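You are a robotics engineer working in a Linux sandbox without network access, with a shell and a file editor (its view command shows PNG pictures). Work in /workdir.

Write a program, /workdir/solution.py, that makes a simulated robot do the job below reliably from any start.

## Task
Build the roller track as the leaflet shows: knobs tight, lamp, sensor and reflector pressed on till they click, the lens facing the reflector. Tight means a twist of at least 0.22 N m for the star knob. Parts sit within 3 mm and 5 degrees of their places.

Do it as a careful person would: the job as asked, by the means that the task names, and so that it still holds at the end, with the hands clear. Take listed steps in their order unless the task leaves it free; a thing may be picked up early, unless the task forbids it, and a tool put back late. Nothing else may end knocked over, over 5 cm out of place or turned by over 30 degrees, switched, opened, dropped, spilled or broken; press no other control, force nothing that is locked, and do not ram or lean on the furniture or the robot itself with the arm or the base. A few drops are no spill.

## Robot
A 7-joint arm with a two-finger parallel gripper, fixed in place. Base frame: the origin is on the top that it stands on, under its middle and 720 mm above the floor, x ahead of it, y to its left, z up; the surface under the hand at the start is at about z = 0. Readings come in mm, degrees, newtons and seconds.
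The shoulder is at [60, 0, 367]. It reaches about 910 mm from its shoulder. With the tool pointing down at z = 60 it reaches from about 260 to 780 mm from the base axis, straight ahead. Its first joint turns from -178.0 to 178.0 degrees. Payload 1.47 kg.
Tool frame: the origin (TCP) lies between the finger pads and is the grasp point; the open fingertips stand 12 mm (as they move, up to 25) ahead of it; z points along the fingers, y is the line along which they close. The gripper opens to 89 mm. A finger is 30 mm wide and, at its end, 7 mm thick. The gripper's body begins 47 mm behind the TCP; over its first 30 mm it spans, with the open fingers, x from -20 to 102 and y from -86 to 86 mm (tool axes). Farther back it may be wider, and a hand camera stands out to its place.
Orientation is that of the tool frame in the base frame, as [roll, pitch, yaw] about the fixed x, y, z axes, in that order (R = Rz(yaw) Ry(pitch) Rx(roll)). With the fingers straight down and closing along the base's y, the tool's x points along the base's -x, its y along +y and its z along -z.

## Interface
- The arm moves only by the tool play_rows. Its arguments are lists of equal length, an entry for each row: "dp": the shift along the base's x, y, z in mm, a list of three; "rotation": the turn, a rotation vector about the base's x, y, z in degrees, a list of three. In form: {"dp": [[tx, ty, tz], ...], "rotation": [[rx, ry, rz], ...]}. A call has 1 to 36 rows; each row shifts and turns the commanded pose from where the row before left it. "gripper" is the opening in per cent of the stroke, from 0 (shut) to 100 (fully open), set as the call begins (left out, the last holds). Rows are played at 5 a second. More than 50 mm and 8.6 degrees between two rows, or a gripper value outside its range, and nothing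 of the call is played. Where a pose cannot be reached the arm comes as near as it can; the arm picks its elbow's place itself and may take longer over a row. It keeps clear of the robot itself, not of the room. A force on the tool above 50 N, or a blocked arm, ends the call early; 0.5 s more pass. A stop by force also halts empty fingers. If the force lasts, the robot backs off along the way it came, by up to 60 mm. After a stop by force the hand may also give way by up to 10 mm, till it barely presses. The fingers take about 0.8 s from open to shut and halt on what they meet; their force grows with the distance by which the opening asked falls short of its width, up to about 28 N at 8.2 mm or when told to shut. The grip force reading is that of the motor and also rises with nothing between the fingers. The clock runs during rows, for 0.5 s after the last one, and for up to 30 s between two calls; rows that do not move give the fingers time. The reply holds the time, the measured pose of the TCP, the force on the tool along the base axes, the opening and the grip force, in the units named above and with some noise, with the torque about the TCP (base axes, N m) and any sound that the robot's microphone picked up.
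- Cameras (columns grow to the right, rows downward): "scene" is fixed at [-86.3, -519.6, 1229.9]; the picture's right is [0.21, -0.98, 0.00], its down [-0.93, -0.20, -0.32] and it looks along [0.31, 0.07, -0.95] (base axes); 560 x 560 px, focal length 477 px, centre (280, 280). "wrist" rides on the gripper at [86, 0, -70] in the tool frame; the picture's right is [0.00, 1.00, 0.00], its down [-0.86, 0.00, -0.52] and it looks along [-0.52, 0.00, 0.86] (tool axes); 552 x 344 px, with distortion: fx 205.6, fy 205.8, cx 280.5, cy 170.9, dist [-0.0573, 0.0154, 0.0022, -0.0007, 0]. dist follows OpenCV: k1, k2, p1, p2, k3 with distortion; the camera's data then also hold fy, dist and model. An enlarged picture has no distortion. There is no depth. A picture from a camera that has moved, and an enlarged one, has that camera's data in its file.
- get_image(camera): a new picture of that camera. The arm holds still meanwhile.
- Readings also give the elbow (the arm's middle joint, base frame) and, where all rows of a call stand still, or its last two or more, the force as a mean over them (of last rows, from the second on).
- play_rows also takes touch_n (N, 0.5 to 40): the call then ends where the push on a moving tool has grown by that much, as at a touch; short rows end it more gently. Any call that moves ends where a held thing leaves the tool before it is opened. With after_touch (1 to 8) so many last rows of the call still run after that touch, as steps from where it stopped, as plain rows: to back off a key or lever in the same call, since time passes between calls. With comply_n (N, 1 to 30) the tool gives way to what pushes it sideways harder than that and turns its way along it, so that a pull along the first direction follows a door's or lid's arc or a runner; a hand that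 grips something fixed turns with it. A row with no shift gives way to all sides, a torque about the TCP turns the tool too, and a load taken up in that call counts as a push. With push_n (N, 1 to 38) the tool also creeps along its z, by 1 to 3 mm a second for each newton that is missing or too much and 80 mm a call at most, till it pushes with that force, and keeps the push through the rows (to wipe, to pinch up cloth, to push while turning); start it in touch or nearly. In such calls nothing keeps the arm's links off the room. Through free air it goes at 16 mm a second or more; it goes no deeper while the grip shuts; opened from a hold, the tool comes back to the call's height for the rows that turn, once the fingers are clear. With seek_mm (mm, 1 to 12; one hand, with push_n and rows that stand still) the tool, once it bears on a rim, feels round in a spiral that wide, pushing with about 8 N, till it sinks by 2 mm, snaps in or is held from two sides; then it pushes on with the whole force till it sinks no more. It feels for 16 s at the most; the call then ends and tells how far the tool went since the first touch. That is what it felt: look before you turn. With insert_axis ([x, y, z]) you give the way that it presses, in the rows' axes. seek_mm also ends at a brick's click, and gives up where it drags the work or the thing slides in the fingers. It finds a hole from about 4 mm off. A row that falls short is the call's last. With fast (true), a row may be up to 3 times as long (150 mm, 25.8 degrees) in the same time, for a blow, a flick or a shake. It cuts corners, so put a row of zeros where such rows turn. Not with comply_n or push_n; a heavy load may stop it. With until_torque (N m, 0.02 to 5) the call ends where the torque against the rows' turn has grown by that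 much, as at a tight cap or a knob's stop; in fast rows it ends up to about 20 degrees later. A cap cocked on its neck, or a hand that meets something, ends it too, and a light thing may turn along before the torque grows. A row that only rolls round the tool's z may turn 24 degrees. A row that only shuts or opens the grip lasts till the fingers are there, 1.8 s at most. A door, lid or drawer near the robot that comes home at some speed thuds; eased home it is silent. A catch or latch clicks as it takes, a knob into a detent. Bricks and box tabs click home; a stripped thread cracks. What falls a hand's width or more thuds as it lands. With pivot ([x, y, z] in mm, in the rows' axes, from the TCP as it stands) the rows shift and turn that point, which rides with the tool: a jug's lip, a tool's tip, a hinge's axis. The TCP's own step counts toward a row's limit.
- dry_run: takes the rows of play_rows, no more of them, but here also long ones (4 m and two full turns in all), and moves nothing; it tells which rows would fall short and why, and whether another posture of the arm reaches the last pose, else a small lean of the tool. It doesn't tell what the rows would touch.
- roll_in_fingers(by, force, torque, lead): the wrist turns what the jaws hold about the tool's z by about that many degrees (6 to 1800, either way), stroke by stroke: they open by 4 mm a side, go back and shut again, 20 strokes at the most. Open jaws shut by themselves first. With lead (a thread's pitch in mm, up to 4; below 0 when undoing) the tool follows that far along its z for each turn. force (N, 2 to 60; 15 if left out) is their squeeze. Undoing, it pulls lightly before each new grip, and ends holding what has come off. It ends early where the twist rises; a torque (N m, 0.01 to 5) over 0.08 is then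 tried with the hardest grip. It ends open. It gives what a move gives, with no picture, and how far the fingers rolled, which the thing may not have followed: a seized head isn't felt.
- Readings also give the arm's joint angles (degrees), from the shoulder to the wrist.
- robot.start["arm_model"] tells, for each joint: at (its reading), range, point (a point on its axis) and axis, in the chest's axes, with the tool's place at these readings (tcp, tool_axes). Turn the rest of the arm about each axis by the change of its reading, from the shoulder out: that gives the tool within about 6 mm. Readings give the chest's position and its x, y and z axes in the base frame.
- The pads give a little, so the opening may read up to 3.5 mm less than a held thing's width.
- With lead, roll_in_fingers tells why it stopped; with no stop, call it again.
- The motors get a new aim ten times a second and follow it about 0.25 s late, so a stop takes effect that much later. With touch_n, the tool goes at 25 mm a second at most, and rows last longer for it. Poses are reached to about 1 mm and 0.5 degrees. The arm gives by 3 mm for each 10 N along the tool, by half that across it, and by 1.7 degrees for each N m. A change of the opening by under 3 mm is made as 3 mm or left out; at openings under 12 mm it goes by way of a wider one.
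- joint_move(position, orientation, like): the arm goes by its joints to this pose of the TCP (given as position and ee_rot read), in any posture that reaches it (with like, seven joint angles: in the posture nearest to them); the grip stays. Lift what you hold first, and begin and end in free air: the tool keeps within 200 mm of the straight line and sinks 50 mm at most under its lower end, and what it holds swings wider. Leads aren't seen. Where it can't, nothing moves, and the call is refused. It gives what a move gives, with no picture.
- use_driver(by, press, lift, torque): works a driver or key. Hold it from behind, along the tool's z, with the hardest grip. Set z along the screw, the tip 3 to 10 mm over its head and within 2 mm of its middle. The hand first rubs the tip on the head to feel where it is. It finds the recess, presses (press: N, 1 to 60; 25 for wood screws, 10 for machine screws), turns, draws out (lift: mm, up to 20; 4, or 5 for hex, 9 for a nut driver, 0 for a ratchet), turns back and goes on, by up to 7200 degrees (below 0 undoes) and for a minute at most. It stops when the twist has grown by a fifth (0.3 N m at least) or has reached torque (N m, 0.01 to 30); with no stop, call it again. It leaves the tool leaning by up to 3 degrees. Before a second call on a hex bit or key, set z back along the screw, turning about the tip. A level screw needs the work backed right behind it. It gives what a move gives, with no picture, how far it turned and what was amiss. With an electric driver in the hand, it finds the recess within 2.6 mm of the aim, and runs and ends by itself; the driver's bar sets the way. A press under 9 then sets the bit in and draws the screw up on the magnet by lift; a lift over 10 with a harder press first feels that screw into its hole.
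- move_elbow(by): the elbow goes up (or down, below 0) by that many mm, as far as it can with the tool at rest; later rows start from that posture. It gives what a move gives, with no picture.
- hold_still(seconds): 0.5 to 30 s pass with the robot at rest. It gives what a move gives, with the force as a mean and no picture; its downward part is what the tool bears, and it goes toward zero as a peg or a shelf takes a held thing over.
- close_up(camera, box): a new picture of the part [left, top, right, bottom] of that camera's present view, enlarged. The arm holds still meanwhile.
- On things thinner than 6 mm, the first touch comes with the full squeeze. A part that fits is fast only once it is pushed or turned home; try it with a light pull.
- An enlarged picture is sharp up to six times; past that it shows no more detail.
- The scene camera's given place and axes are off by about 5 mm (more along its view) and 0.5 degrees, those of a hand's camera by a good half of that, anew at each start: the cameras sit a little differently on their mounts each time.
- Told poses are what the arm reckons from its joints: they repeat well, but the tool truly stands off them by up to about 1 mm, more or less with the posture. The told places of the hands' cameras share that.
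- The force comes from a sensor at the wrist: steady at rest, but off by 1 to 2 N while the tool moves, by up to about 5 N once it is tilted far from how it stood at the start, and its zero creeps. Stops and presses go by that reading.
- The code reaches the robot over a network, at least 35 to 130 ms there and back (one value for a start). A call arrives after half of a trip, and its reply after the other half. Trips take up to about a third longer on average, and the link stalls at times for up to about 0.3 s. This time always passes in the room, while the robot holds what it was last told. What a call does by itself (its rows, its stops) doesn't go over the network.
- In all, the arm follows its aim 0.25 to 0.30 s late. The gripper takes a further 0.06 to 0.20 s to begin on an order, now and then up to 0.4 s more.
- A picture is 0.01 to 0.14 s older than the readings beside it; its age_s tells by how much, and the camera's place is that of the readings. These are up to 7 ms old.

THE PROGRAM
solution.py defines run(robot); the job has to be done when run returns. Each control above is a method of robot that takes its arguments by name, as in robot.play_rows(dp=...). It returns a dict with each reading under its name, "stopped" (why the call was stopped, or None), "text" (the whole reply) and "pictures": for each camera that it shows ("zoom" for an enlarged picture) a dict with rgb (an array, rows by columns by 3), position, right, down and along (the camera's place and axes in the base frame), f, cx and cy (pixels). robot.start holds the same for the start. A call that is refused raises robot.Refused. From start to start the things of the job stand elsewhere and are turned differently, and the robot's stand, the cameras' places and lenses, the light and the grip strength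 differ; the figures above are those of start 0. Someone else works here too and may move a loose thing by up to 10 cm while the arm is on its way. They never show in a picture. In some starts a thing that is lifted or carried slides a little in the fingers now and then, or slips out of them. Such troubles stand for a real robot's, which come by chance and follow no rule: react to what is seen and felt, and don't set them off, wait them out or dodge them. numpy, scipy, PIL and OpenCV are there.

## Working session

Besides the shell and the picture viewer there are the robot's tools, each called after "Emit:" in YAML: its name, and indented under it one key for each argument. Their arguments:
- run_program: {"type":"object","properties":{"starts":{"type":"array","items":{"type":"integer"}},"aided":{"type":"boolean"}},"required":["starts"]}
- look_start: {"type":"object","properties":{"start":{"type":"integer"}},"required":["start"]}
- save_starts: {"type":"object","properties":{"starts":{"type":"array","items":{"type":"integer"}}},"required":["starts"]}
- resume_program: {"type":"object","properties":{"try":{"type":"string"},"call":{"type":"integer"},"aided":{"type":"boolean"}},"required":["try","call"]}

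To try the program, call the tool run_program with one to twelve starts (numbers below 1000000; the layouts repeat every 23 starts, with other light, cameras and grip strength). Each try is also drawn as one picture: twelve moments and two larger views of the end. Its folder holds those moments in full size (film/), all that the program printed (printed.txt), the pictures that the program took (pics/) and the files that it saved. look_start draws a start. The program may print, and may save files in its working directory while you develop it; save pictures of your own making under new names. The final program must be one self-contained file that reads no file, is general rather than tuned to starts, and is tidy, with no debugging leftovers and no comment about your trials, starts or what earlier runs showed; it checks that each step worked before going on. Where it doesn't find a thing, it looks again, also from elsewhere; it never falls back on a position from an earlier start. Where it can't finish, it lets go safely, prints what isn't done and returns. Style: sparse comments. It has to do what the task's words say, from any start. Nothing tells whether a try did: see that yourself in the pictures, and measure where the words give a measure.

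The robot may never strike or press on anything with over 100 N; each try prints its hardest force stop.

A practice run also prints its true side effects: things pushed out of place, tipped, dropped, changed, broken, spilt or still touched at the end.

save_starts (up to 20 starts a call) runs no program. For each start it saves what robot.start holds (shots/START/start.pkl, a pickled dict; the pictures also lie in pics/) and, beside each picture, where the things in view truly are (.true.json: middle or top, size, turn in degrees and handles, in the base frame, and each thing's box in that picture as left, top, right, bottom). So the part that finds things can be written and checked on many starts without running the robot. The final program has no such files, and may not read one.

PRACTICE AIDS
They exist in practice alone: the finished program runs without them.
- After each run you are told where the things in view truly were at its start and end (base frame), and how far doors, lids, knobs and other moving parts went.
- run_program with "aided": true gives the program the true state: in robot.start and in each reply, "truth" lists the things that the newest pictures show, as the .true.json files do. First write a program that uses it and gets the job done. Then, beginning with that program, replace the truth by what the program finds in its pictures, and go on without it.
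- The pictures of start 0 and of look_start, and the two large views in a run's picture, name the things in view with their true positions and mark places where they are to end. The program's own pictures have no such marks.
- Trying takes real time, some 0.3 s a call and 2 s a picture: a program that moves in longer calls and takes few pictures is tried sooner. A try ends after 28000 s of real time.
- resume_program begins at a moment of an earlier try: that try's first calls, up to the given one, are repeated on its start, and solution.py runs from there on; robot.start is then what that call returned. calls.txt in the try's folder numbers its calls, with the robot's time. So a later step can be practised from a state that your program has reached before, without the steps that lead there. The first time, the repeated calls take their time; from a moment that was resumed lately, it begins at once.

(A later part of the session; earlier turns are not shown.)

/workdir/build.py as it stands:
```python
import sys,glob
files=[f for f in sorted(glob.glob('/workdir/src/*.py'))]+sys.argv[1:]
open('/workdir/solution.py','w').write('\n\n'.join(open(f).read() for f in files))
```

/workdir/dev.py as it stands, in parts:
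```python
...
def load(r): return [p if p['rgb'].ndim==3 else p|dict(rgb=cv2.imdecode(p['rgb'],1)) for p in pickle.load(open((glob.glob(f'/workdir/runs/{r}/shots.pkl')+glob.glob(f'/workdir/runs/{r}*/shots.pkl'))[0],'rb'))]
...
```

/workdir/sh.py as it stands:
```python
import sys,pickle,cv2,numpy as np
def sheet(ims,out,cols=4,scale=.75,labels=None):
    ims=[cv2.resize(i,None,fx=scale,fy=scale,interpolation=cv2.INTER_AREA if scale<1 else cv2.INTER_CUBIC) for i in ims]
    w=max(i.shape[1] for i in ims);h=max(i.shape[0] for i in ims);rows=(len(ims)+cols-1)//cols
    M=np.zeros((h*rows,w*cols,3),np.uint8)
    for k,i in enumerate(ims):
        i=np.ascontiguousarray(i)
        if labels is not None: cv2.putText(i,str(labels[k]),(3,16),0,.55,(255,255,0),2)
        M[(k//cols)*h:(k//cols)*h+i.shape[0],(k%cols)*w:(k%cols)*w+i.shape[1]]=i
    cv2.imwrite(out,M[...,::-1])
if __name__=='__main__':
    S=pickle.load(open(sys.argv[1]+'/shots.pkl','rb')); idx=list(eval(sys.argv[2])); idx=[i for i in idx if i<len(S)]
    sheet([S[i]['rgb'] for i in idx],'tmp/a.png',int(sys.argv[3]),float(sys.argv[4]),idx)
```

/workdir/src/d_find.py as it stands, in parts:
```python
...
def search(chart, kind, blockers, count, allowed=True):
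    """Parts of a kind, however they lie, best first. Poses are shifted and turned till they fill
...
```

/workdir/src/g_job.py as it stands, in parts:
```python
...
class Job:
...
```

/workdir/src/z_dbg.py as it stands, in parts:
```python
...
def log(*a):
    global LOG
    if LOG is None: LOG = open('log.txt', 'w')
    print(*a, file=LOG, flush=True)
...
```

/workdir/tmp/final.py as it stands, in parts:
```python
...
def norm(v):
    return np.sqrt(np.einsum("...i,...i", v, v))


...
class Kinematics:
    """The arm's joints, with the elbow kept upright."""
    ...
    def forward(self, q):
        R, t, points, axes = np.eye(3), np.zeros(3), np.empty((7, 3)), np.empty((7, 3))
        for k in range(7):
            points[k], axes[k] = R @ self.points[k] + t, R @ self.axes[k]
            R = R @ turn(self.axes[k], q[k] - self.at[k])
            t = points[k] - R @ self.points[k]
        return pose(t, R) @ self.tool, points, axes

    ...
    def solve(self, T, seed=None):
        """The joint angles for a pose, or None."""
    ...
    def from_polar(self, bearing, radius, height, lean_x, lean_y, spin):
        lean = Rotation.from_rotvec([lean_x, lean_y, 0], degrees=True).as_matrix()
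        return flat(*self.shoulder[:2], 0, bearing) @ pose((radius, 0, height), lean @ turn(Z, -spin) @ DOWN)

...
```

```bash
cd /workdir; cat truth.py | head -30; python3 - <<'E'
import pickle,numpy as np
np.set_printoptions(precision=1,suppress=True,linewidth=170)
d=pickle.load(open('runs/025_start16/state00.pkl','rb')); m=d['start']['arm_model']
for k in m: print(k, np.array(m[k]) if not isinstance(m[k],str) else m[k])
E
ls shots
```

```text
import numpy as np
K=['steel roller']*5+['brake roller']+['guide rail']*2+['end stop']+['star knob']*4+['light sensor','reflector','signal lamp']
RAW={
0:"63 -297 15 29;195 -17 21 -90;195 -79 21 -90;428 110 15 74;351 -17 21 -90;351 -79 21 -90;356 -370 11 -90;422 -752 11 -142;171 -669 23 -72;233 -309 18 -79;-42 -552 18 148;66 -405 18 -145;76 -483 18 144;232 -375 25 -17;579 -490 27 94;244 -781 26 -93",
1:"245 95 21 -90;245 33 21 -90;245 -29 21 -90;552 85 15 -59;386 31 21 171;297 -320 15 15;422 -253 11 -94;466 -578 11 -18;398 -744 23 178;428 -454 18 48;260 -648 18 -145;236 -717 18 39;81 -757 18 -48;160 -450 25 -138;257 -446 27 55;151 -600 26 85",
2:"272 -78 15 -87;245 33 21 -90;102 -248 15 179;472 168 15 70;401 33 21 -90;401 -29 21 -90;429 -247 11 -101;430 -579 11 93;278 -276 23 174;267 -786 18 -71;268 -391 18 137;320 -554 18 -137;76 -571 18 -134;566 -528 25 0;163 -557 27 2;204 -640 26 17",
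3:"245 195 21 -90;245 133 21 -90;245 71 21 -90;562 176 15 97;401 133 21 -90;401 71 21 -90;434 -146 11 86;452 -465 11 -90;364 -418 23 -91;360 -535 18 27;306 -330 18 165;98 -275 18 -34;130 -444 18 -159;227 -522 25 68;134 -675 27 -22;550 -613 26 -151",
4:"245 95 21 -90;58 -196 15 -55;324 -83 15 90;420 142 20 4;401 33 21 -90;287 -222 15 -25;428 -272 11 -96;431 -637 11 -169;86 -664 23 82;106 -332 18 27;93 -475 18 107;312 -453 18 -113;314 -354 18 -129;231 -725 25 -108;232 -588 27 -170;360 -766 26 22",
5:"245 95 21 -90;245 33 21 -90;89 -263 15 131;401 95 21 -90;401 33 21 -90;401 -29 21 -90;420 -223 11 -84;500 -607 11 -97;68 -621 23 -170;424 -479 18 -6;240 -549 18 -53;134 -541 18 170;355 -726 18 155;63 -358 25 84;127 -597 27 -47;152 -482 26 -64",
6:"177 170 21 -45;221 126 21 -45;414 -28 15 10;365 412 15 -79;331 236 21 -45;375 192 21 -45;550 75 11 -42;863 -80 11 116;381 -305 23 92;358 -172 18 -160;514 -387 18 129;623 -448 18 -120;658 -340 18 -38;734 -149 25 -149;567 -158 27 53;736 -384 26 -143",
7:"245 95 21 -90;245 33 21 -90;245 -29 21 -90;401 95 21 -90;401 33 21 -90;401 -29 21 -90;440 -229 11 -84;449 -622 11 -88;283 -388 23 52;90 -289 18 6;139 -720 18 147;215 -607 18 34;129 -445 18 37;121 -774 25 66;134 -579 27 -62;594 -513 26 135",
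8:"245 95 21 -90;570 132 15 -42;245 -29 21 -90;401 95 21 -90;401 33 21 -90;401 -29 21 -90;439 -311 11 86;507 -633 11 -114;283 -637 23 29;190 -773 18 175;116 -472 18 -134;109 -573 18 106;264 -356 18 -5;196 -603 25 168;324 -421 27 -7;356 -562 26 12",
9:"245 95 21 -90;133 -216 15 20;230 -63 21 -50;431 171 15 72;401 33 21 -90;418 -76 15 -90;447 -271 11 -94;534 -645 11 139;271 -656 23 -155;294 -760 18 113;105 -452 18 145;274 -414 18 -32;63 -697 18 129;177 -610 25 -29;164 -560 27 173;359 -749 26 132",
10:"216 -188 15 -147;185 91 21 -45;229 47 21 -45;305 358 15 72;295 201 21 -45;339 157 21 -45;487 49 11 -51;797 -197 11 -40;552 -565 23 92;587 -489 18 146;336 -224 18 -98;704 -497 18 -113;707 -254 18 160;707 -355 25 173;486 -356 27 178;449 -126 26 0",
11:"245 95 21 -90;245 33 21 -90;278 -273 15 -157;401 95 21 -90;401 33 21 -90;343 -76 18 103;427 -260 11 -91;451 -688 11 150;74 -348 23 165;151 -610 18 74;134 -520 18 164;268 -664 18 -163;78 -474 18 -179;144 -357 25 -179;97 -747 27 -167;183 -721 26 125"}
TRUTH={k:[(n,*map(float,s.split())) for n,s in zip(K,v.split(';'))] for k,v in RAW.items()}
def frame_of(k):
    k%=23
    if k==0: return (234,-339,-90)
    if k==3: return (284,-189,-90)
    if k in(6,10):
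        t=np.array(TRUTH[k][4][1:3]); d=np.array([284-401,-289-33]); c=np.sqrt(.5)
        return (t[0]+c*(d[0]-d[1]),t[1]+c*(d[0]+d[1]),-45)
    return (284,-289,-90)
at [-47.   -6.7   5.6 131.1   0.8  55.5 138.1]
range [[-175.  175.]
 [-116.  118.]
 [-175.  175.]
 [  -3.  181.]
 [-175.  175.]
 [ -95.  178.]
 [-175.  175.]]
point [[  60.     0.     0. ]
 [  60.     0.     0. ]
 [  36.8   24.9  291.1]
 [  75.9   -9.6  297.1]
 [ 319.5 -226.5  167.1]
 [ 319.5 -226.5  167.1]
 [ 376.1 -277.2   70.1]]
axis [[ 0.   0.   1. ]
 [ 0.7  0.7  0. ]
 [-0.1  0.1  1. ]
 [ 0.7  0.7 -0. ]
 [ 0.6 -0.6 -0.6]
 [ 0.7  0.7 -0. ]
 [-0.   0.  -1. ]]
slides [False False False False False False False]
tcp [ 376.1 -277.2  -79.7]
tool_axes [[-1.  0.  0.]
 [ 0.  1.  0.]
 [-0.  0. -1.]]
0
1
10
11
2
3
4
5
6
7
8
9
```

```bash
cd /workdir; ls runs/*/state00.pkl; grep -h -o "row [0-9]*: [^;)]*" runs/*/log.txt | sed 's/row [0-9]*: //' | sed 's/[0-9.]\+/N/g' | sort | uniq -c | sort -rn | head -20; grep -l dry_run exp*.py; grep -h "dry" runs/*/printed.txt | head
```

```text
runs/008_start7/state00.pkl
runs/010_start10/state00.pkl
runs/010_start7/state00.pkl
runs/010_start8/state00.pkl
runs/010_start9/state00.pkl
runs/014_start7/state00.pkl
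runs/015_start0/state00.pkl
runs/015_start1/state00.pkl
runs/015_start2/state00.pkl
runs/017_start0/state00.pkl
runs/017_start2/state00.pkl
runs/017_start3/state00.pkl
runs/017_start4/state00.pkl
runs/017_start5/state00.pkl
runs/017_start6/state00.pkl
runs/018_start0/state00.pkl
runs/018_start5/state00.pkl
runs/018_start6/state00.pkl
runs/018_start7/state00.pkl
runs/018_start8/state00.pkl
runs/020_start1/state00.pkl
runs/020_start10/state00.pkl
runs/020_start11/state00.pkl
runs/020_start2/state00.pkl
runs/020_start3/state00.pkl
runs/020_start4/state00.pkl
runs/020_start9/state00.pkl
runs/022_start25/state00.pkl
runs/022_start28/state00.pkl
runs/022_start30/state00.pkl
runs/022_start32/state00.pkl
runs/023_start25/state00.pkl
runs/023_start28/state00.pkl
runs/023_start30/state00.pkl
runs/023_start32/state00.pkl
runs/025_start12/state00.pkl
runs/025_start13/state00.pkl
runs/025_start14/state00.pkl
runs/025_start15/state00.pkl
runs/025_start16/state00.pkl
runs/025_start17/state00.pkl
   5231 the torque grew by the amount asked
    707 the force on the tool changed by as much as was asked
     36 the held thing left the tool
     11 the force on the tool passed its limit at N N (the readings are from after the stop
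     11 the arm would meet the robot's body
      8 the arm was blocked (arm near the robot's body
      8 it sank and bears again or is held from two sides
      3 it sank and bears again, or is held from two sides
      1 the arm is stretched
      1 joint N at its end (N is at the shoulder
      1 joint N N at its end (N is at the shoulder
exp4.py
```

```bash
cd /workdir; cat > t40.py <<'E'
from dev import *
d=pickle.load(open('runs/025_start16/state00.pkl','rb')); kin=Kinematics(d['start'])
for q4 in (165,170,175,177,179,181):
    q=np.array([0,0,0,q4,0,30,0.]); T,P,A=kin.forward(q); print(q4,norm(P[4]-P[1]).round(1))
for z in (30,60,90,120,150,180,220):
    row=[]
    for lean in (0,10,20,30,40):
        r=next((r for r in range(300,40,-5) if kin.solve(kin.from_polar(0,r,z,0,lean,0)) is None or abs(kin.solve(kin.from_polar(0,r,z,0,lean,0))[4])>30),40)+5
        q=kin.solve(kin.from_polar(0,r,z,0,lean,0)); row.append((lean,r,q[[1,3,5]].round().astype(int).tolist(),kin.from_polar(0,r,z,0,lean,0)[0,2].round(1).item()))
    print(z,row)
E
OMP_NUM_THREADS=1 python3 t40.py; python3 - <<'E'
import re,glob,numpy as np
rows=[]
for f in glob.glob('/workdir/runs/02*/log.txt')+glob.glob('/workdir/runs/018*/log.txt'):
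    for l in open(f):
        m=re.search(r' p\[([^\]]*)\] r\[([^\]]*)\].* q\[([^\]]*)\](.*)',l)
        if m:
            p=np.array(m[1].split(),float); q=np.array(m[3].split(),float)
            rows.append((q[3],np.hypot(p[0]-60,p[1]).round(),p.tolist(),m[2],m[3],m[4][:90],f[14:26]))
rows.sort(key=lambda r:-r[0])
seen=set()
for r in rows[:400]:
    k=(r[0],r[-1])
    if k not in seen: seen.add(k); print(*r)
E
```

```text
165 216.7
170 190.8
175 164.8
177 154.5
179 144.2
181 134.0
30 [(0, 205, [19, 176, -15], 0.0), (10, 165, [15, 177, -1], -0.2), (20, 120, [14, 177, 9], -0.3), (30, 75, [17, 176, 17], -0.5), (40, 45, [22, 173, 25], -0.6)]
60 [(0, 220, [6, 177, -3], 0.0), (10, 180, [3, 177, 11], -0.2), (20, 135, [2, 177, 21], -0.3), (30, 90, [4, 176, 29], -0.5), (40, 45, [10, 176, 34], -0.6)]
90 [(0, 230, [-5, 177, 9], 0.0), (10, 190, [-8, 176, 22], -0.2), (20, 145, [-9, 176, 33], -0.3), (30, 95, [-7, 177, 40], -0.5), (40, 50, [-2, 177, 45], -0.6)]
120 [(0, 235, [-16, 176, 20], 0.0), (10, 190, [-19, 176, 33], -0.2), (20, 145, [-20, 176, 44], -0.3), (30, 100, [-18, 176, 51], -0.5), (40, 55, [-13, 177, 56], -0.6)]
150 [(0, 230, [-27, 177, 31], 0.0), (10, 185, [-30, 176, 44], -0.2), (20, 140, [-31, 176, 55], -0.3), (30, 95, [-29, 177, 63], -0.5), (40, 55, [-24, 177, 67], -0.6)]
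180 [(0, 220, [-39, 177, 42], 0.0), (10, 175, [-42, 176, 56], -0.2), (20, 125, [-44, 177, 67], -0.3), (30, 85, [-41, 177, 74], -0.5), (40, 50, [-35, 176, 78], -0.6)]
220 [(0, 195, [-57, 177, 60], 0.0), (10, 145, [-60, 176, 74], -0.2), (20, 95, [-63, 177, 86], -0.3), (30, 60, [-58, 176, 91], -0.5), (40, 45, [-45, 174, 91], -0.6)]
178.0 201.0 [49.2, -201.2, 104.1] -180.0 8.5 -144.4 -68 -16 -38 178 -12 23 52    020_start4/l
177.0 167.0 [-44.8, -130.4, 246.8] -179.9 0.2 123.6 -134 -71 5 177 6 74 103    023_start25/
177.0 184.0 [235.9, 54.2, 112.9] 179.8 11.9 44.9 15 -18 7 177 -5 32 -19    020_start10/
177.0 203.0 [49.1, -202.4, 104.1] -180.0 8.6 -144.4 -71 -16 -33 177 -7 22 48    020_start4/l
177.0 229.0 [235.8, -146.3, 96.1] -173.8 0.1 -40.9 -3 -10 -47 177 -7 12 -2    025_start14/
177.0 209.0 [245.5, 95.3, 111.7] -179.7 6.1 -0.3 31 -16 -7 177 2 24 23    018_start8/l
176.0 227.0 [119.3, -219.2, 105.4] -172.0 -1.4 -70.6 -77 -11 3 176 32 17 -34    020_start9/l
176.0 209.0 [246.5, 94.6, 112.2] -179.9 6.2 0.1 18 -16 11 176 14 25 15    020_start11/
176.0 231.0 [284.7, -53.8, 153.9] -179.9 0.1 95.6 1 -29 -20 176 -18 33 -97   {'out of reach approached as far as the arm can': 'row 1'} 023_start25/
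176.0 189.0 [239.5, 60.0, 114.2] 180.0 10.9 44.6 20 -17 2 176 -7 31 -17    020_start10/
176.0 205.0 [66.9, -204.5, 105.4] 172.3 -1.3 -144.7 -75 -14 -14 176 -22 24 76    020_start4/l
176.0 203.0 [250.8, 70.6, 82.3] 180.0 6.4 0.2 -14 -6 41 176 25 16 2    020_start3/l
176.0 228.0 [243.7, -134.8, 125.5] 174.0 -0.4 -39.8 -20 -20 -19 176 -30 25 29    025_start14/
176.0 214.0 [252.3, 94.3, 111.8] 179.7 4.4 -0.1 0 -17 34 176 28 25 7    020_start1/l
176.0 214.0 [251.2, 95.0, 112.4] -179.8 4.7 -0.2 3 -17 30 176 26 25 7    022_start28/
176.0 214.0 [252.3, 94.7, 111.5] -179.8 5.2 -0.3 16 -15 12 176 14 24 15   {'out of reach approached as far as the arm can': 'row 1'} 022_start30/
176.0 209.0 [246.1, 95.1, 112.9] -179.9 6.3 0.0 22 -16 5 176 10 25 18    018_start7/l
176.0 155.0 [214.5, -16.8, 83.0] -179.7 17.9 0.5 -8 -6 4 176 -2 28 -3    018_start0/l
176.0 212.0 [226.4, 131.2, 111.5] 179.8 5.3 45.0 15 -16 31 176 20 25 -18    018_start6/l
176.0 214.0 [252.4, 94.4, 111.0] 179.9 5.7 0.1 25 -14 1 176 6 24 19    018_start8/l
175.0 214.0 [252.2, 95.1, 111.8] 179.7 5.2 0.0 -6 -17 41 175 32 27 4    020_start9/l
175.0 217.0 [254.8, 95.4, 113.2] -179.9 5.3 -0.4 16 -15 12 175 14 24 15   {'out of reach approached as far as the arm can': 'row 1'} 020_start11/
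175.0 226.0 [119.5, -217.8, 107.1] -172.0 -1.5 -70.2 -98 -13 28 175 45 20 -43    022_start32/
175.0 231.0 [284.9, -53.7, 154.0] -180.0 0.2 95.6 9 -31 -32 175 -28 35 -90    023_start25/
175.0 242.0 [214.6, -186.1, 102.5] -180.0 -0.9 -57.0 -26 -9 -32 175 -21 13 21    020_start10/
175.0 267.0 [273.9, -159.1, 118.3] 179.8 8.8 -179.9 -27 -10 -8 175 24 10 122    020_start4/l
175.0 207.0 [254.3, 71.1, 111.2] 180.0 6.3 0.2 -10 -18 38 175 30 28 -2    020_start3/l
175.0 191.0 [249.1, -29.2, 91.5] 179.7 11.6 0.2 -12 -8 5 175 -3 25 -5  stopped in row 7: the held thing left the tool; the commanded pose is now the measured on 020_start1/l
175.0 212.0 [250.0, 94.7, 83.3] -180.0 6.0 0.2 -1 -4 32 175 21 15 10    022_start28/
175.0 241.0 [197.3, -198.4, 138.1] 179.9 0.0 75.2 -54 -20 -1 175 -1 26 -130    025_start17/
175.0 241.0 [197.0, -197.9, 132.6] -179.8 0.1 75.1 -64 -19 11 175 9 24 -136    023_start28/
175.0 242.0 [197.0, -199.7, 130.0] -179.9 -0.1 75.0 -59 -18 5 175 4 23 -133    023_start32/
175.0 214.0 [251.9, 93.7, 111.5] -179.9 5.1 -0.3 -6 -18 41 175 33 27 2    022_start30/
175.0 216.0 [253.6, 96.7, 111.3] 179.8 5.9 0.0 19 -14 8 175 11 24 17   {'out of reach approached as far as the arm can': 'row 1'} 018_start7/l
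175.0 142.0 [200.8, -17.5, 39.3] 179.8 18.2 -0.1 -8 10 0 175 -13 13 4    018_start0/l
175.0 190.0 [247.0, 32.5, 112.6] -179.8 12.0 0.1 28 -16 -24 175 -10 33 14    018_start5/l
175.0 214.0 [227.8, 133.5, 112.5] -179.8 5.9 45.0 15 -16 31 175 19 26 -18    018_start6/l
175.0 215.0 [253.3, 95.0, 110.9] 180.0 5.8 0.1 25 -14 1 175 7 24 19    018_start8/l
174.0 241.0 [283.0, -90.7, 170.2] -180.0 0.2 -89.9 -26 -30 6 174 5 36 64    025_start12/
174.0 217.0 [255.6, 94.7, 111.9] 179.8 6.4 -0.1 20 -14 7 174 10 25 17    020_start9/l
174.0 193.0 [249.9, 32.3, 114.4] 179.8 11.8 0.2 -24 -18 40 174 25 35 -9    020_start11/
174.0 216.0 [269.6, -53.3, 213.7] 179.7 0.2 94.5 -7 -48 -9 174 -8 53 -103    023_start25/
```

```bash
cd /workdir; cat > tmp/surv.py <<'E'
def _stop(self, step): raise RuntimeError('survey only')
Job.clear_frame = _stop
E
python3 build.py tmp/surv.py
```

```text
(no output)
```

Emit:
run_program:
  starts: [18,19,20,21,22]
  aided: true

```text
start 18: the program ran to its end; ended at 88 s after 58 calls; force stops 0; side effects: none; picture: runs/026_start18/film.png
truly, at the start (base frame, mm): steel roller middle [245.0, 95.0, 21.0], turned -90.0 degrees; steel roller middle [245.0, 33.0, 21.0], turned -90.0 degrees; steel roller middle [265.0, -220.0, 15.0], turned -158.0 degrees; steel roller middle [526.0, 198.0, 15.0], turned 71.0 degrees; steel roller middle [401.0, 33.0, 21.0], turned -90.0 degrees; brake roller middle [337.0, -77.0, 18.0], turned 72.0 degrees; guide rail middle [455.0, -251.0, 11.0], turned -91.0 degrees; guide rail middle [456.0, -569.0, 11.0], turned -89.0 degrees; end stop middle [222.0, -674.0, 23.0], turned 93.0 degrees; star knob middle [586.0, -567.0, 18.0], turned 178.0 degrees; star knob middle [117.0, -545.0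, 18.0], turned 59.0 degrees; star knob middle [378.0, -559.0, 18.0], turned -117.0 degrees; star knob middle [273.0, -358.0, 18.0], turned 15.0 degrees; light sensor middle [51.0, -518.0, 25.0], turned 174.0 degrees; reflector middle [167.0, -776.0, 27.0], turned 48.0 degrees; signal lamp middle [64.0, -403.0, 26.0], turned 133.0 degrees
truly, at the end (base frame, mm): steel roller middle [245.0, 95.0, 21.0], turned -90.0 degrees; steel roller middle [245.0, 33.0, 21.0], turned -90.0 degrees; steel roller middle [265.0, -220.0, 15.0], turned -158.0 degrees; steel roller middle [526.0, 198.0, 15.0], turned 71.0 degrees; steel roller middle [401.0, 33.0, 21.0], turned -90.0 degrees; brake roller middle [337.0, -77.0, 18.0], turned 72.0 degrees; guide rail middle [455.0, -251.0, 11.0], turned -91.0 degrees; guide rail middle [456.0, -569.0, 11.0], turned -89.0 degrees; end stop middle [222.0, -674.0, 23.0], turned 93.0 degrees; star knob middle [586.0, -567.0, 18.0], turned 178.0 degrees; star knob middle [117.0, -545.0, 18.0], turned 59.0 degrees; star knob middle [378.0, -559.0, 18.0], turned -117.0 degrees; star knob middle [273.0, -358.0, 18.0], turned 15.0 degrees; light sensor middle [51.0, -518.0, 25.0], turned 174.0 degrees; reflector middle [167.0, -776.0, 27.0], turned 48.0 degrees; signal lamp middle [64.0, -403.0, 26.0], turned 133.0 degrees
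FAILED RuntimeError('survey only') 0

start 19: the program ran to its end; ended at 130 s after 68 calls; force stops 0; side effects: none; picture: runs/026_start19/film.png
truly, at the start (base frame, mm): steel roller middle [245.0, 595.0, 21.0], turned -90.0 degrees; steel roller middle [245.0, 533.0, 21.0], turned -90.0 degrees; steel roller middle [245.0, 471.0, 21.0], turned -90.0 degrees; steel roller middle [401.0, 595.0, 21.0], turned -90.0 degrees; steel roller middle [401.0, 533.0, 21.0], turned -90.0 degrees; brake roller middle [401.0, 471.0, 21.0], turned -90.0 degrees; guide rail middle [429.0, 283.0, 11.0], turned -89.0 degrees; guide rail middle [448.0, -229.0, 11.0], turned -10.0 degrees; end stop middle [428.0, -77.0, 23.0], turned -139.0 degrees; star knob middle [274.0, 238.0, 18.0], turned 143.0 degrees; star knob middle [511.0, -6.0, 18.0], turned -124.0 degrees; star knob middle [285.0, -85.0, 18.0], turned 6.0 degrees; star knob middle [532.0, -72.0, 18.0], turned 159.0 degrees; light sensor middle [141.0, -169.0, 25.0], turned -134.0 degrees; reflector middle [262.0, -238.0, 27.0], turned 105.0 degrees; signal lamp middle [279.0, 151.0, 26.0], turned 9.0 degrees
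truly, at the end (base frame, mm): steel roller middle [245.0, 595.0, 21.0], turned -90.0 degrees; steel roller middle [245.0, 533.0, 21.0], turned -90.0 degrees; steel roller middle [245.0, 471.0, 21.0], turned -90.0 degrees; steel roller middle [401.0, 595.0, 21.0], turned -90.0 degrees; steel roller middle [401.0, 533.0, 21.0], turned -90.0 degrees; brake roller middle [401.0, 471.0, 21.0], turned -90.0 degrees; guide rail middle [429.0, 283.0, 11.0], turned -89.0 degrees; guide rail middle [448.0, -229.0, 11.0], turned -10.0 degrees; end stop middle [428.0, -77.0, 23.0], turned -139.0 degrees; star knob middle [274.0, 238.0, 18.0], turned 143.0 degrees; star knob middle [511.0, -6.0, 18.0], turned -124.0 degrees; star knob middle [285.0, -85.0, 18.0], turned 6.0 degrees; star knob middle [532.0, -72.0, 18.0], turned 159.0 degrees; light sensor middle [141.0, -169.0, 25.0], turned -134.0 degrees; reflector middle [262.0, -238.0, 27.0], turned 105.0 degrees; signal lamp middle [279.0, 151.0, 26.0], turned 9.0 degrees
FAILED RuntimeError('survey only') 0

start 20: the program ran to its end; ended at 82 s after 55 calls; force stops 0; side effects: none; picture: runs/026_start20/film.png
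truly, at the start (base frame, mm): steel roller middle [245.0, 195.0, 21.0], turned -90.0 degrees; steel roller middle [114.0, -190.0, 15.0], turned 56.0 degrees; steel roller middle [245.0, 71.0, 21.0], turned -90.0 degrees; steel roller middle [512.0, 229.0, 15.0], turned -115.0 degrees; steel roller middle [298.0, -83.0, 15.0], turned -28.0 degrees; brake roller middle [401.0, 71.0, 21.0], turned -90.0 degrees; guide rail middle [446.0, -138.0, 11.0], turned 93.0 degrees; guide rail middle [498.0, -492.0, 11.0], turned -117.0 degrees; end stop middle [328.0, -513.0, 23.0], turned -87.0 degrees; star knob middle [224.0, -554.0, 18.0], turned 168.0 degrees; star knob middle [360.0, -681.0, 18.0], turned 173.0 degrees; star knob middle [297.0, -273.0, 18.0], turned 173.0 degrees; star knob middle [316.0, -337.0, 18.0], turned -149.0 degrees; light sensor middle [115.0, -420.0, 25.0], turned 45.0 degrees; reflector middle [56.0, -278.0, 27.0], turned 8.0 degrees; signal lamp middle [170.0, -591.0, 26.0], turned -89.0 degrees
truly, at the end (base frame, mm): steel roller middle [245.0, 195.0, 21.0], turned -90.0 degrees; steel roller middle [114.0, -190.0, 15.0], turned 56.0 degrees; steel roller middle [245.0, 71.0, 21.0], turned -90.0 degrees; steel roller middle [512.0, 229.0, 15.0], turned -115.0 degrees; steel roller middle [298.0, -83.0, 15.0], turned -28.0 degrees; brake roller middle [401.0, 71.0, 21.0], turned -90.0 degrees; guide rail middle [446.0, -138.0, 11.0], turned 93.0 degrees; guide rail middle [498.0, -492.0, 11.0], turned -117.0 degrees; end stop middle [328.0, -513.0, 23.0], turned -87.0 degrees; star knob middle [224.0, -554.0, 18.0], turned 168.0 degrees; star knob middle [360.0, -681.0, 18.0], turned 173.0 degrees; star knob middle [297.0, -273.0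, 18.0], turned 173.0 degrees; star knob middle [316.0, -337.0, 18.0], turned -149.0 degrees; light sensor middle [115.0, -420.0, 25.0], turned 45.0 degrees; reflector middle [56.0, -278.0, 27.0], turned 8.0 degrees; signal lamp middle [170.0, -591.0, 26.0], turned -89.0 degrees
FAILED RuntimeError('survey only') 0

start 21: the program ran to its end; ended at 85 s after 58 calls; force stops 0; side effects: none; picture: runs/026_start21/film.png
truly, at the start (base frame, mm): steel roller middle [245.0, 95.0, 21.0], turned -90.0 degrees; steel roller middle [245.0, 33.0, 21.0], turned -90.0 degrees; steel roller middle [245.0, -29.0, 21.0], turned -90.0 degrees; steel roller middle [399.0, 184.0, 15.0], turned 93.0 degrees; steel roller middle [401.0, 33.0, 21.0], turned -90.0 degrees; brake roller middle [401.0, -29.0, 21.0], turned -90.0 degrees; guide rail middle [426.0, -259.0, 11.0], turned -80.0 degrees; guide rail middle [459.0, -653.0, 11.0], turned 93.0 degrees; end stop middle [253.0, -642.0, 23.0], turned -51.0 degrees; star knob middle [16.0, -440.0, 18.0], turned -95.0 degrees; star knob middle [392.0, -578.0, 18.0], turned 2.0 degrees; star knob middle [296.0, -451.0, 18.0], turned -157.0 degrees; star knob middle [99.0, -660.0, 18.0], turned -87.0 degrees; light sensor middle [287.0, -346.0, 25.0], turned -86.0 degrees; reflector middle [518.0, -523.0, 27.0], turned -99.0 degrees; signal lamp middle [347.0, -748.0, 26.0], turned -176.0 degrees
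truly, at the end (base frame, mm): steel roller middle [245.0, 95.0, 21.0], turned -90.0 degrees; steel roller middle [245.0, 33.0, 21.0], turned -90.0 degrees; steel roller middle [245.0, -29.0, 21.0], turned -90.0 degrees; steel roller middle [399.0, 184.0, 15.0], turned 93.0 degrees; steel roller middle [401.0, 33.0, 21.0], turned -90.0 degrees; brake roller middle [401.0, -29.0, 21.0], turned -90.0 degrees; guide rail middle [426.0, -259.0, 11.0], turned -80.0 degrees; guide rail middle [459.0, -653.0, 11.0], turned 93.0 degrees; end stop middle [253.0, -642.0, 23.0], turned -51.0 degrees; star knob middle [16.0, -440.0, 18.0], turned -95.0 degrees; star knob middle [392.0, -578.0, 18.0], turned 2.0 degrees; star knob middle [296.0, -451.0, 18.0], turned -157.0 degrees; star knob middle [99.0, -660.0, 18.0], turned -87.0 degrees; light sensor middle [287.0, -346.0, 25.0], turned -86.0 degrees; reflector middle [518.0, -523.0, 27.0], turned -99.0 degrees; signal lamp middle [347.0, -748.0, 26.0], turned -176.0 degrees
FAILED RuntimeError('survey only') 0

start 22: the program ran to its end; ended at 81 s after 55 calls; force stops 0; side effects: none; picture: runs/026_start22/film.png
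truly, at the start (base frame, mm): steel roller middle [245.0, 695.0, 21.0], turned -90.0 degrees; steel roller middle [245.0, 633.0, 21.0], turned -90.0 degrees; steel roller middle [245.0, 571.0, 21.0], turned -90.0 degrees; steel roller middle [401.0, 695.0, 21.0], turned -90.0 degrees; steel roller middle [401.0, 633.0, 21.0], turned -90.0 degrees; brake roller middle [440.0, 380.0, 15.0], turned 5.0 degrees; guide rail middle [269.0, 277.0, 11.0], turned -84.0 degrees; guide rail middle [444.0, -52.0, 11.0], turned -93.0 degrees; end stop middle [341.0, 22.0, 23.0], turned 32.0 degrees; star knob middle [248.0, -110.0, 18.0], turned 69.0 degrees; star knob middle [189.0, -97.0, 18.0], turned 70.0 degrees; star knob middle [562.0, 113.0, 18.0], turned 26.0 degrees; star knob middle [457.0, 164.0, 18.0], turned -3.0 degrees; light sensor middle [75.0, 266.0, 25.0], turned 171.0 degrees; reflector middle [545.0, 34.0, 27.0], turned -93.0 degrees; signal lamp middle [358.0, -81.0, 26.0], turned -110.0 degrees
truly, at the end (base frame, mm): steel roller middle [245.0, 695.0, 21.0], turned -90.0 degrees; steel roller middle [245.0, 633.0, 21.0], turned -90.0 degrees; steel roller middle [245.0, 571.0, 21.0], turned -90.0 degrees; steel roller middle [401.0, 695.0, 21.0], turned -90.0 degrees; steel roller middle [401.0, 633.0, 21.0], turned -90.0 degrees; brake roller middle [440.0, 380.0, 15.0], turned 5.0 degrees; guide rail middle [269.0, 277.0, 11.0], turned -84.0 degrees; guide rail middle [444.0, -52.0, 11.0], turned -93.0 degrees; end stop middle [341.0, 22.0, 23.0], turned 32.0 degrees; star knob middle [248.0, -110.0, 18.0], turned 69.0 degrees; star knob middle [189.0, -97.0, 18.0], turned 70.0 degrees; star knob middle [562.0, 113.0, 18.0], turned 26.0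 degrees; star knob middle [457.0, 164.0, 18.0], turned -3.0 degrees; light sensor middle [75.0, 266.0, 25.0], turned 171.0 degrees; reflector middle [545.0, 34.0, 27.0], turned -93.0 degrees; signal lamp middle [358.0, -81.0, 26.0], turned -110.0 degrees
FAILED RuntimeError('survey only') 0
```

```bash
cd /workdir; grep -h -A14 -E "grasp (steel|brake) roller.*hold \[ ?-?(32|47)" runs/0{17,18,20,22,23,25}*/log.txt | grep -E "grasp|hand#" | cut -c1-130 | head -40; echo; for k in "brake roller" "steel roller" "guide rail" "end stop" "light sensor"; do echo $k; grep -h -A14 "grasp $k" runs/025_start1[37]/log.txt | grep -B1 "hand#" | grep hold_ | grep -o "F\[[^]]*\] T\[[^]]*\]" | head -3; done
```

```text
  grasp brake roller cost 15.9 hold [47.  0.  0.] open 44 direct False z [-0.12  0.13 -0.98] rest 0
  grasp brake roller cost 14.7 hold [47.  0.  0.] open 44 direct False z [-0.11  0.13 -0.99] rest 0
  grasp steel roller cost 15.3 hold [-47.   0.   0.] open 39 direct False z [-0.    0.28 -0.96] rest 0
  grasp steel roller cost 14.4 hold [-47.   0.   0.] open 39 direct False z [-0.01  0.28 -0.96] rest 0
  grasp steel roller cost 15.0 hold [-47.   0.   0.] open 39 direct False z [-0.    0.28 -0.96] rest 0
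  grasp steel roller cost 14.4 hold [-47.   0.   0.] open 39 direct False z [-0.01  0.28 -0.96] rest 0
  grasp steel roller cost 18.0 hold [-47.   0.   0.] open 39 direct False z [-0.21  0.13 -0.97] rest 0
  grasp steel roller cost 20.0 hold [-47.   0.   0.] open 39 direct False z [-0.01 -0.   -1.  ] rest 0
  grasp steel roller cost 17.0 hold [-47.   0.   0.] open 39 direct False z [-0. -0. -1.] rest 0
  grasp steel roller cost 18.3 hold [47.  0.  0.] open 39 direct False z [-0.21  0.13 -0.97] rest 0
  grasp steel roller cost 20.7 hold [47.  0.  0.] open 39 direct False z [-0.02  0.14 -0.99] rest 0
  hand#293 H0 -0.1 -0.4 -1.9 -0.3 0.84
  hand#294 H0 -1.1 -0.3 0.8 -0.6 0.86

brake roller
steel roller
guide rail
end stop
light sensor
```

```bash
cd /workdir; grep -E -B1 "hand#" runs/025_start17/log.txt | grep -E "hold_" | head -0; python3 - <<'E'
import re,glob
for f in sorted(glob.glob('/workdir/runs/0*/log.txt')):
    L=open(f).read().split('\n'); last=None
    for i,l in enumerate(L):
        if l.startswith('  grasp'): last=l; n=0
        if l.startswith('  hand#') and last:
            n+=1
            h=next(x for x in L[i::-1] if 'hold_' in x)
            if n<=2 and (re.search(r'roller.*hold \[ ?-?(32|47)',last) or '025_start17' in f and n==1): print(f[14:25],last[8:70],'|',l[:50],re.search(r'F\[.*?\] T\[.*?\] w\S*',h)[0])
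E
```

```text
023_start25 steel roller cost 20.7 hold [47.  0.  0.] open 39 direct False |   hand#293 H0 -0.1 -0.4 -1.9 -0.3 0.84 F[-0.12 0.27 -1.85] T[-0.05 -0.09 0.0] w29.9/25.3
023_start25 steel roller cost 20.7 hold [47.  0.  0.] open 39 direct False |   hand#294 H0 -1.1 -0.3 0.8 -0.6 0.86 F[-0.11 0.41 -1.69] T[-0.14 0.0 0.01] w29.9/24.4
025_start17 end stop cost 1.0 hold [ 0.  0. 30.] open 46 direct False z [- |   hand#25 H0 -0.2 0.3 0.8 0.1 1.00 F[-0.05 0.13 -1.28] T[0.03 0.0 -0.01] w24.0/28.0
025_start17 steel roller cost 0.3 hold [0. 0. 0.] open 52 direct True z [  |   hand#28 H0 0.3 -0.4 0.1 0.1 0.81 F[0.01 -0.09 -1.55] T[0.0 0.01 -0.01] w29.5/27.4
025_start17 steel roller cost 2.2 hold [0. 0. 0.] open 52 direct True z [- |   hand#32 H0 0.2 -0.4 -0.3 -0.1 0.86 F[0.01 0.09 -1.48] T[-0.01 0.02 -0.01] w29.5/27.5
025_start17 steel roller cost 4.1 hold [0. 0. 0.] open 52 direct True z [- |   hand#36 H0 -0.3 -0.2 0.0 -0.2 0.71 F[0.22 -0.02 -1.58] T[0.03 0.03 -0.03] w30.0/27.9
025_start17 steel roller cost 4.2 hold [0. 0. 0.] open 52 direct True z [- |   hand#40 H0 -0.0 -0.3 -0.2 -0.0 0.78 F[0.28 0.19 -1.63] T[-0.03 0.05 -0.01] w30.0/27.6
025_start17 steel roller cost 3.9 hold [0. 0. 0.] open 52 direct True z [- |   hand#44 H0 0.7 -0.2 -0.2 0.1 0.75 F[0.09 0.03 -1.87] T[0.01 0.03 -0.02] w30.0/28.1
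025_start17 brake roller cost 2.4 hold [0. 0. 0.] open 52 direct True z [- |   hand#48 H0 0.1 -0.3 0.2 0.6 0.96 F[-0.02 -0.07 -2.06] T[0.02 0.02 -0.01] w29.5/28.0
025_start17 guide rail cost 7.0 hold [  0. -20.  14.] open 13 direct True  |   hand#52 H0 0.5 0.1 -1.5 -0.2 0.98 F[-0.06 0.04 -2.13] T[0.01 -0.01 -0.03] w4.0/26.8
025_start17 guide rail cost 10.7 hold [  0. -20.  14.] open 36 direct Fals |   hand#56 H0 -0.5 0.1 -0.3 -0.0 0.99 F[-0.25 -0.03 -2.23] T[-0.03 -0.02 0.02] w4.0/26.6
025_start17 guide rail cost 0.3 hold [  0. -20.  14.] open 26 direct True  |   hand#59 H0 0.5 -0.4 -1.2 0.1 0.99 F[-0.38 -0.14 -2.21] T[0.05 -0.04 -0.02] w4.0/25.9
025_start17 star knob cost 0.7 hold [ 0.  0. 28.] open 52 direct True z [  |   hand#63 H0 -0.9 -0.2 0.9 0.0 0.98 F[-0.44 -0.19 -0.35] T[0.03 -0.07 -0.02] w30.0/27.5
025_start17 star knob cost 0.9 hold [ 0.  0. 28.] open 44 direct True z [- |   hand#67 H0 -0.6 -0.2 1.2 0.0 0.92 F[-0.19 -0.16 -0.11] T[0.0 -0.02 -0.01] w30.0/28.1
025_start17 star knob cost -0.0 hold [ 0.  0. 28.] open 52 direct True z [ |   hand#71 H0 -0.6 -0.1 1.7 -0.0 0.95 F[-0.2 0.0 0.32] T[-0.02 -0.01 -0.02] w30.0/27.6
025_start17 star knob cost -0.0 hold [ 0.  0. 28.] open 52 direct True z [ |   hand#75 H0 -1.3 -0.3 1.1 0.0 0.92 F[-0.21 0.04 0.05] T[0.01 -0.02 -0.01] w30.0/27.8
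025_start17 end stop cost -0.0 hold [ 0.  0. 30.] open 46 direct True z [  |   hand#79 H0 -0.3 -0.2 0.7 -0.3 1.00 F[-0.32 0.29 -0.58] T[-0.03 -0.04 -0.02] w24.0/27.4
025_start17 reflector cost 0.1 hold [ 0.   0.1 41. ] open 41 direct True z |   hand#83 H0 -0.2 -0.7 1.7 0.0 0.54 F[-0.22 0.51 0.35] T[-0.08 -0.03 -0.02] w8.8/28.5
025_start17 light sensor cost 3.4 hold [ 0.  0. 38.] open 44 direct True z |   hand#87 H0 0.5 -0.3 -1.0 0.0 0.71 F[-0.21 0.34 0.07] T[-0.03 0.02 -0.02] w22.1/27.6
025_start17 signal lamp cost 8.9 hold [ 0.  0. 28.] open 52 direct False z |   hand#91 H2 -2.0 0.1 4.3 -5.6 0.71 F[-0.13 0.55 -0.01] T[-0.05 -0.01 -0.01] w29.5/27.5
025_start17 signal lamp cost -0.1 hold [ 0.  0. 28.] open 52 direct True z |   hand#94 H0 -0.5 -0.5 0.2 0.0 0.64 F[-0.38 0.34 0.23] T[-0.08 -0.03 -0.03] w30.0/28.0
```

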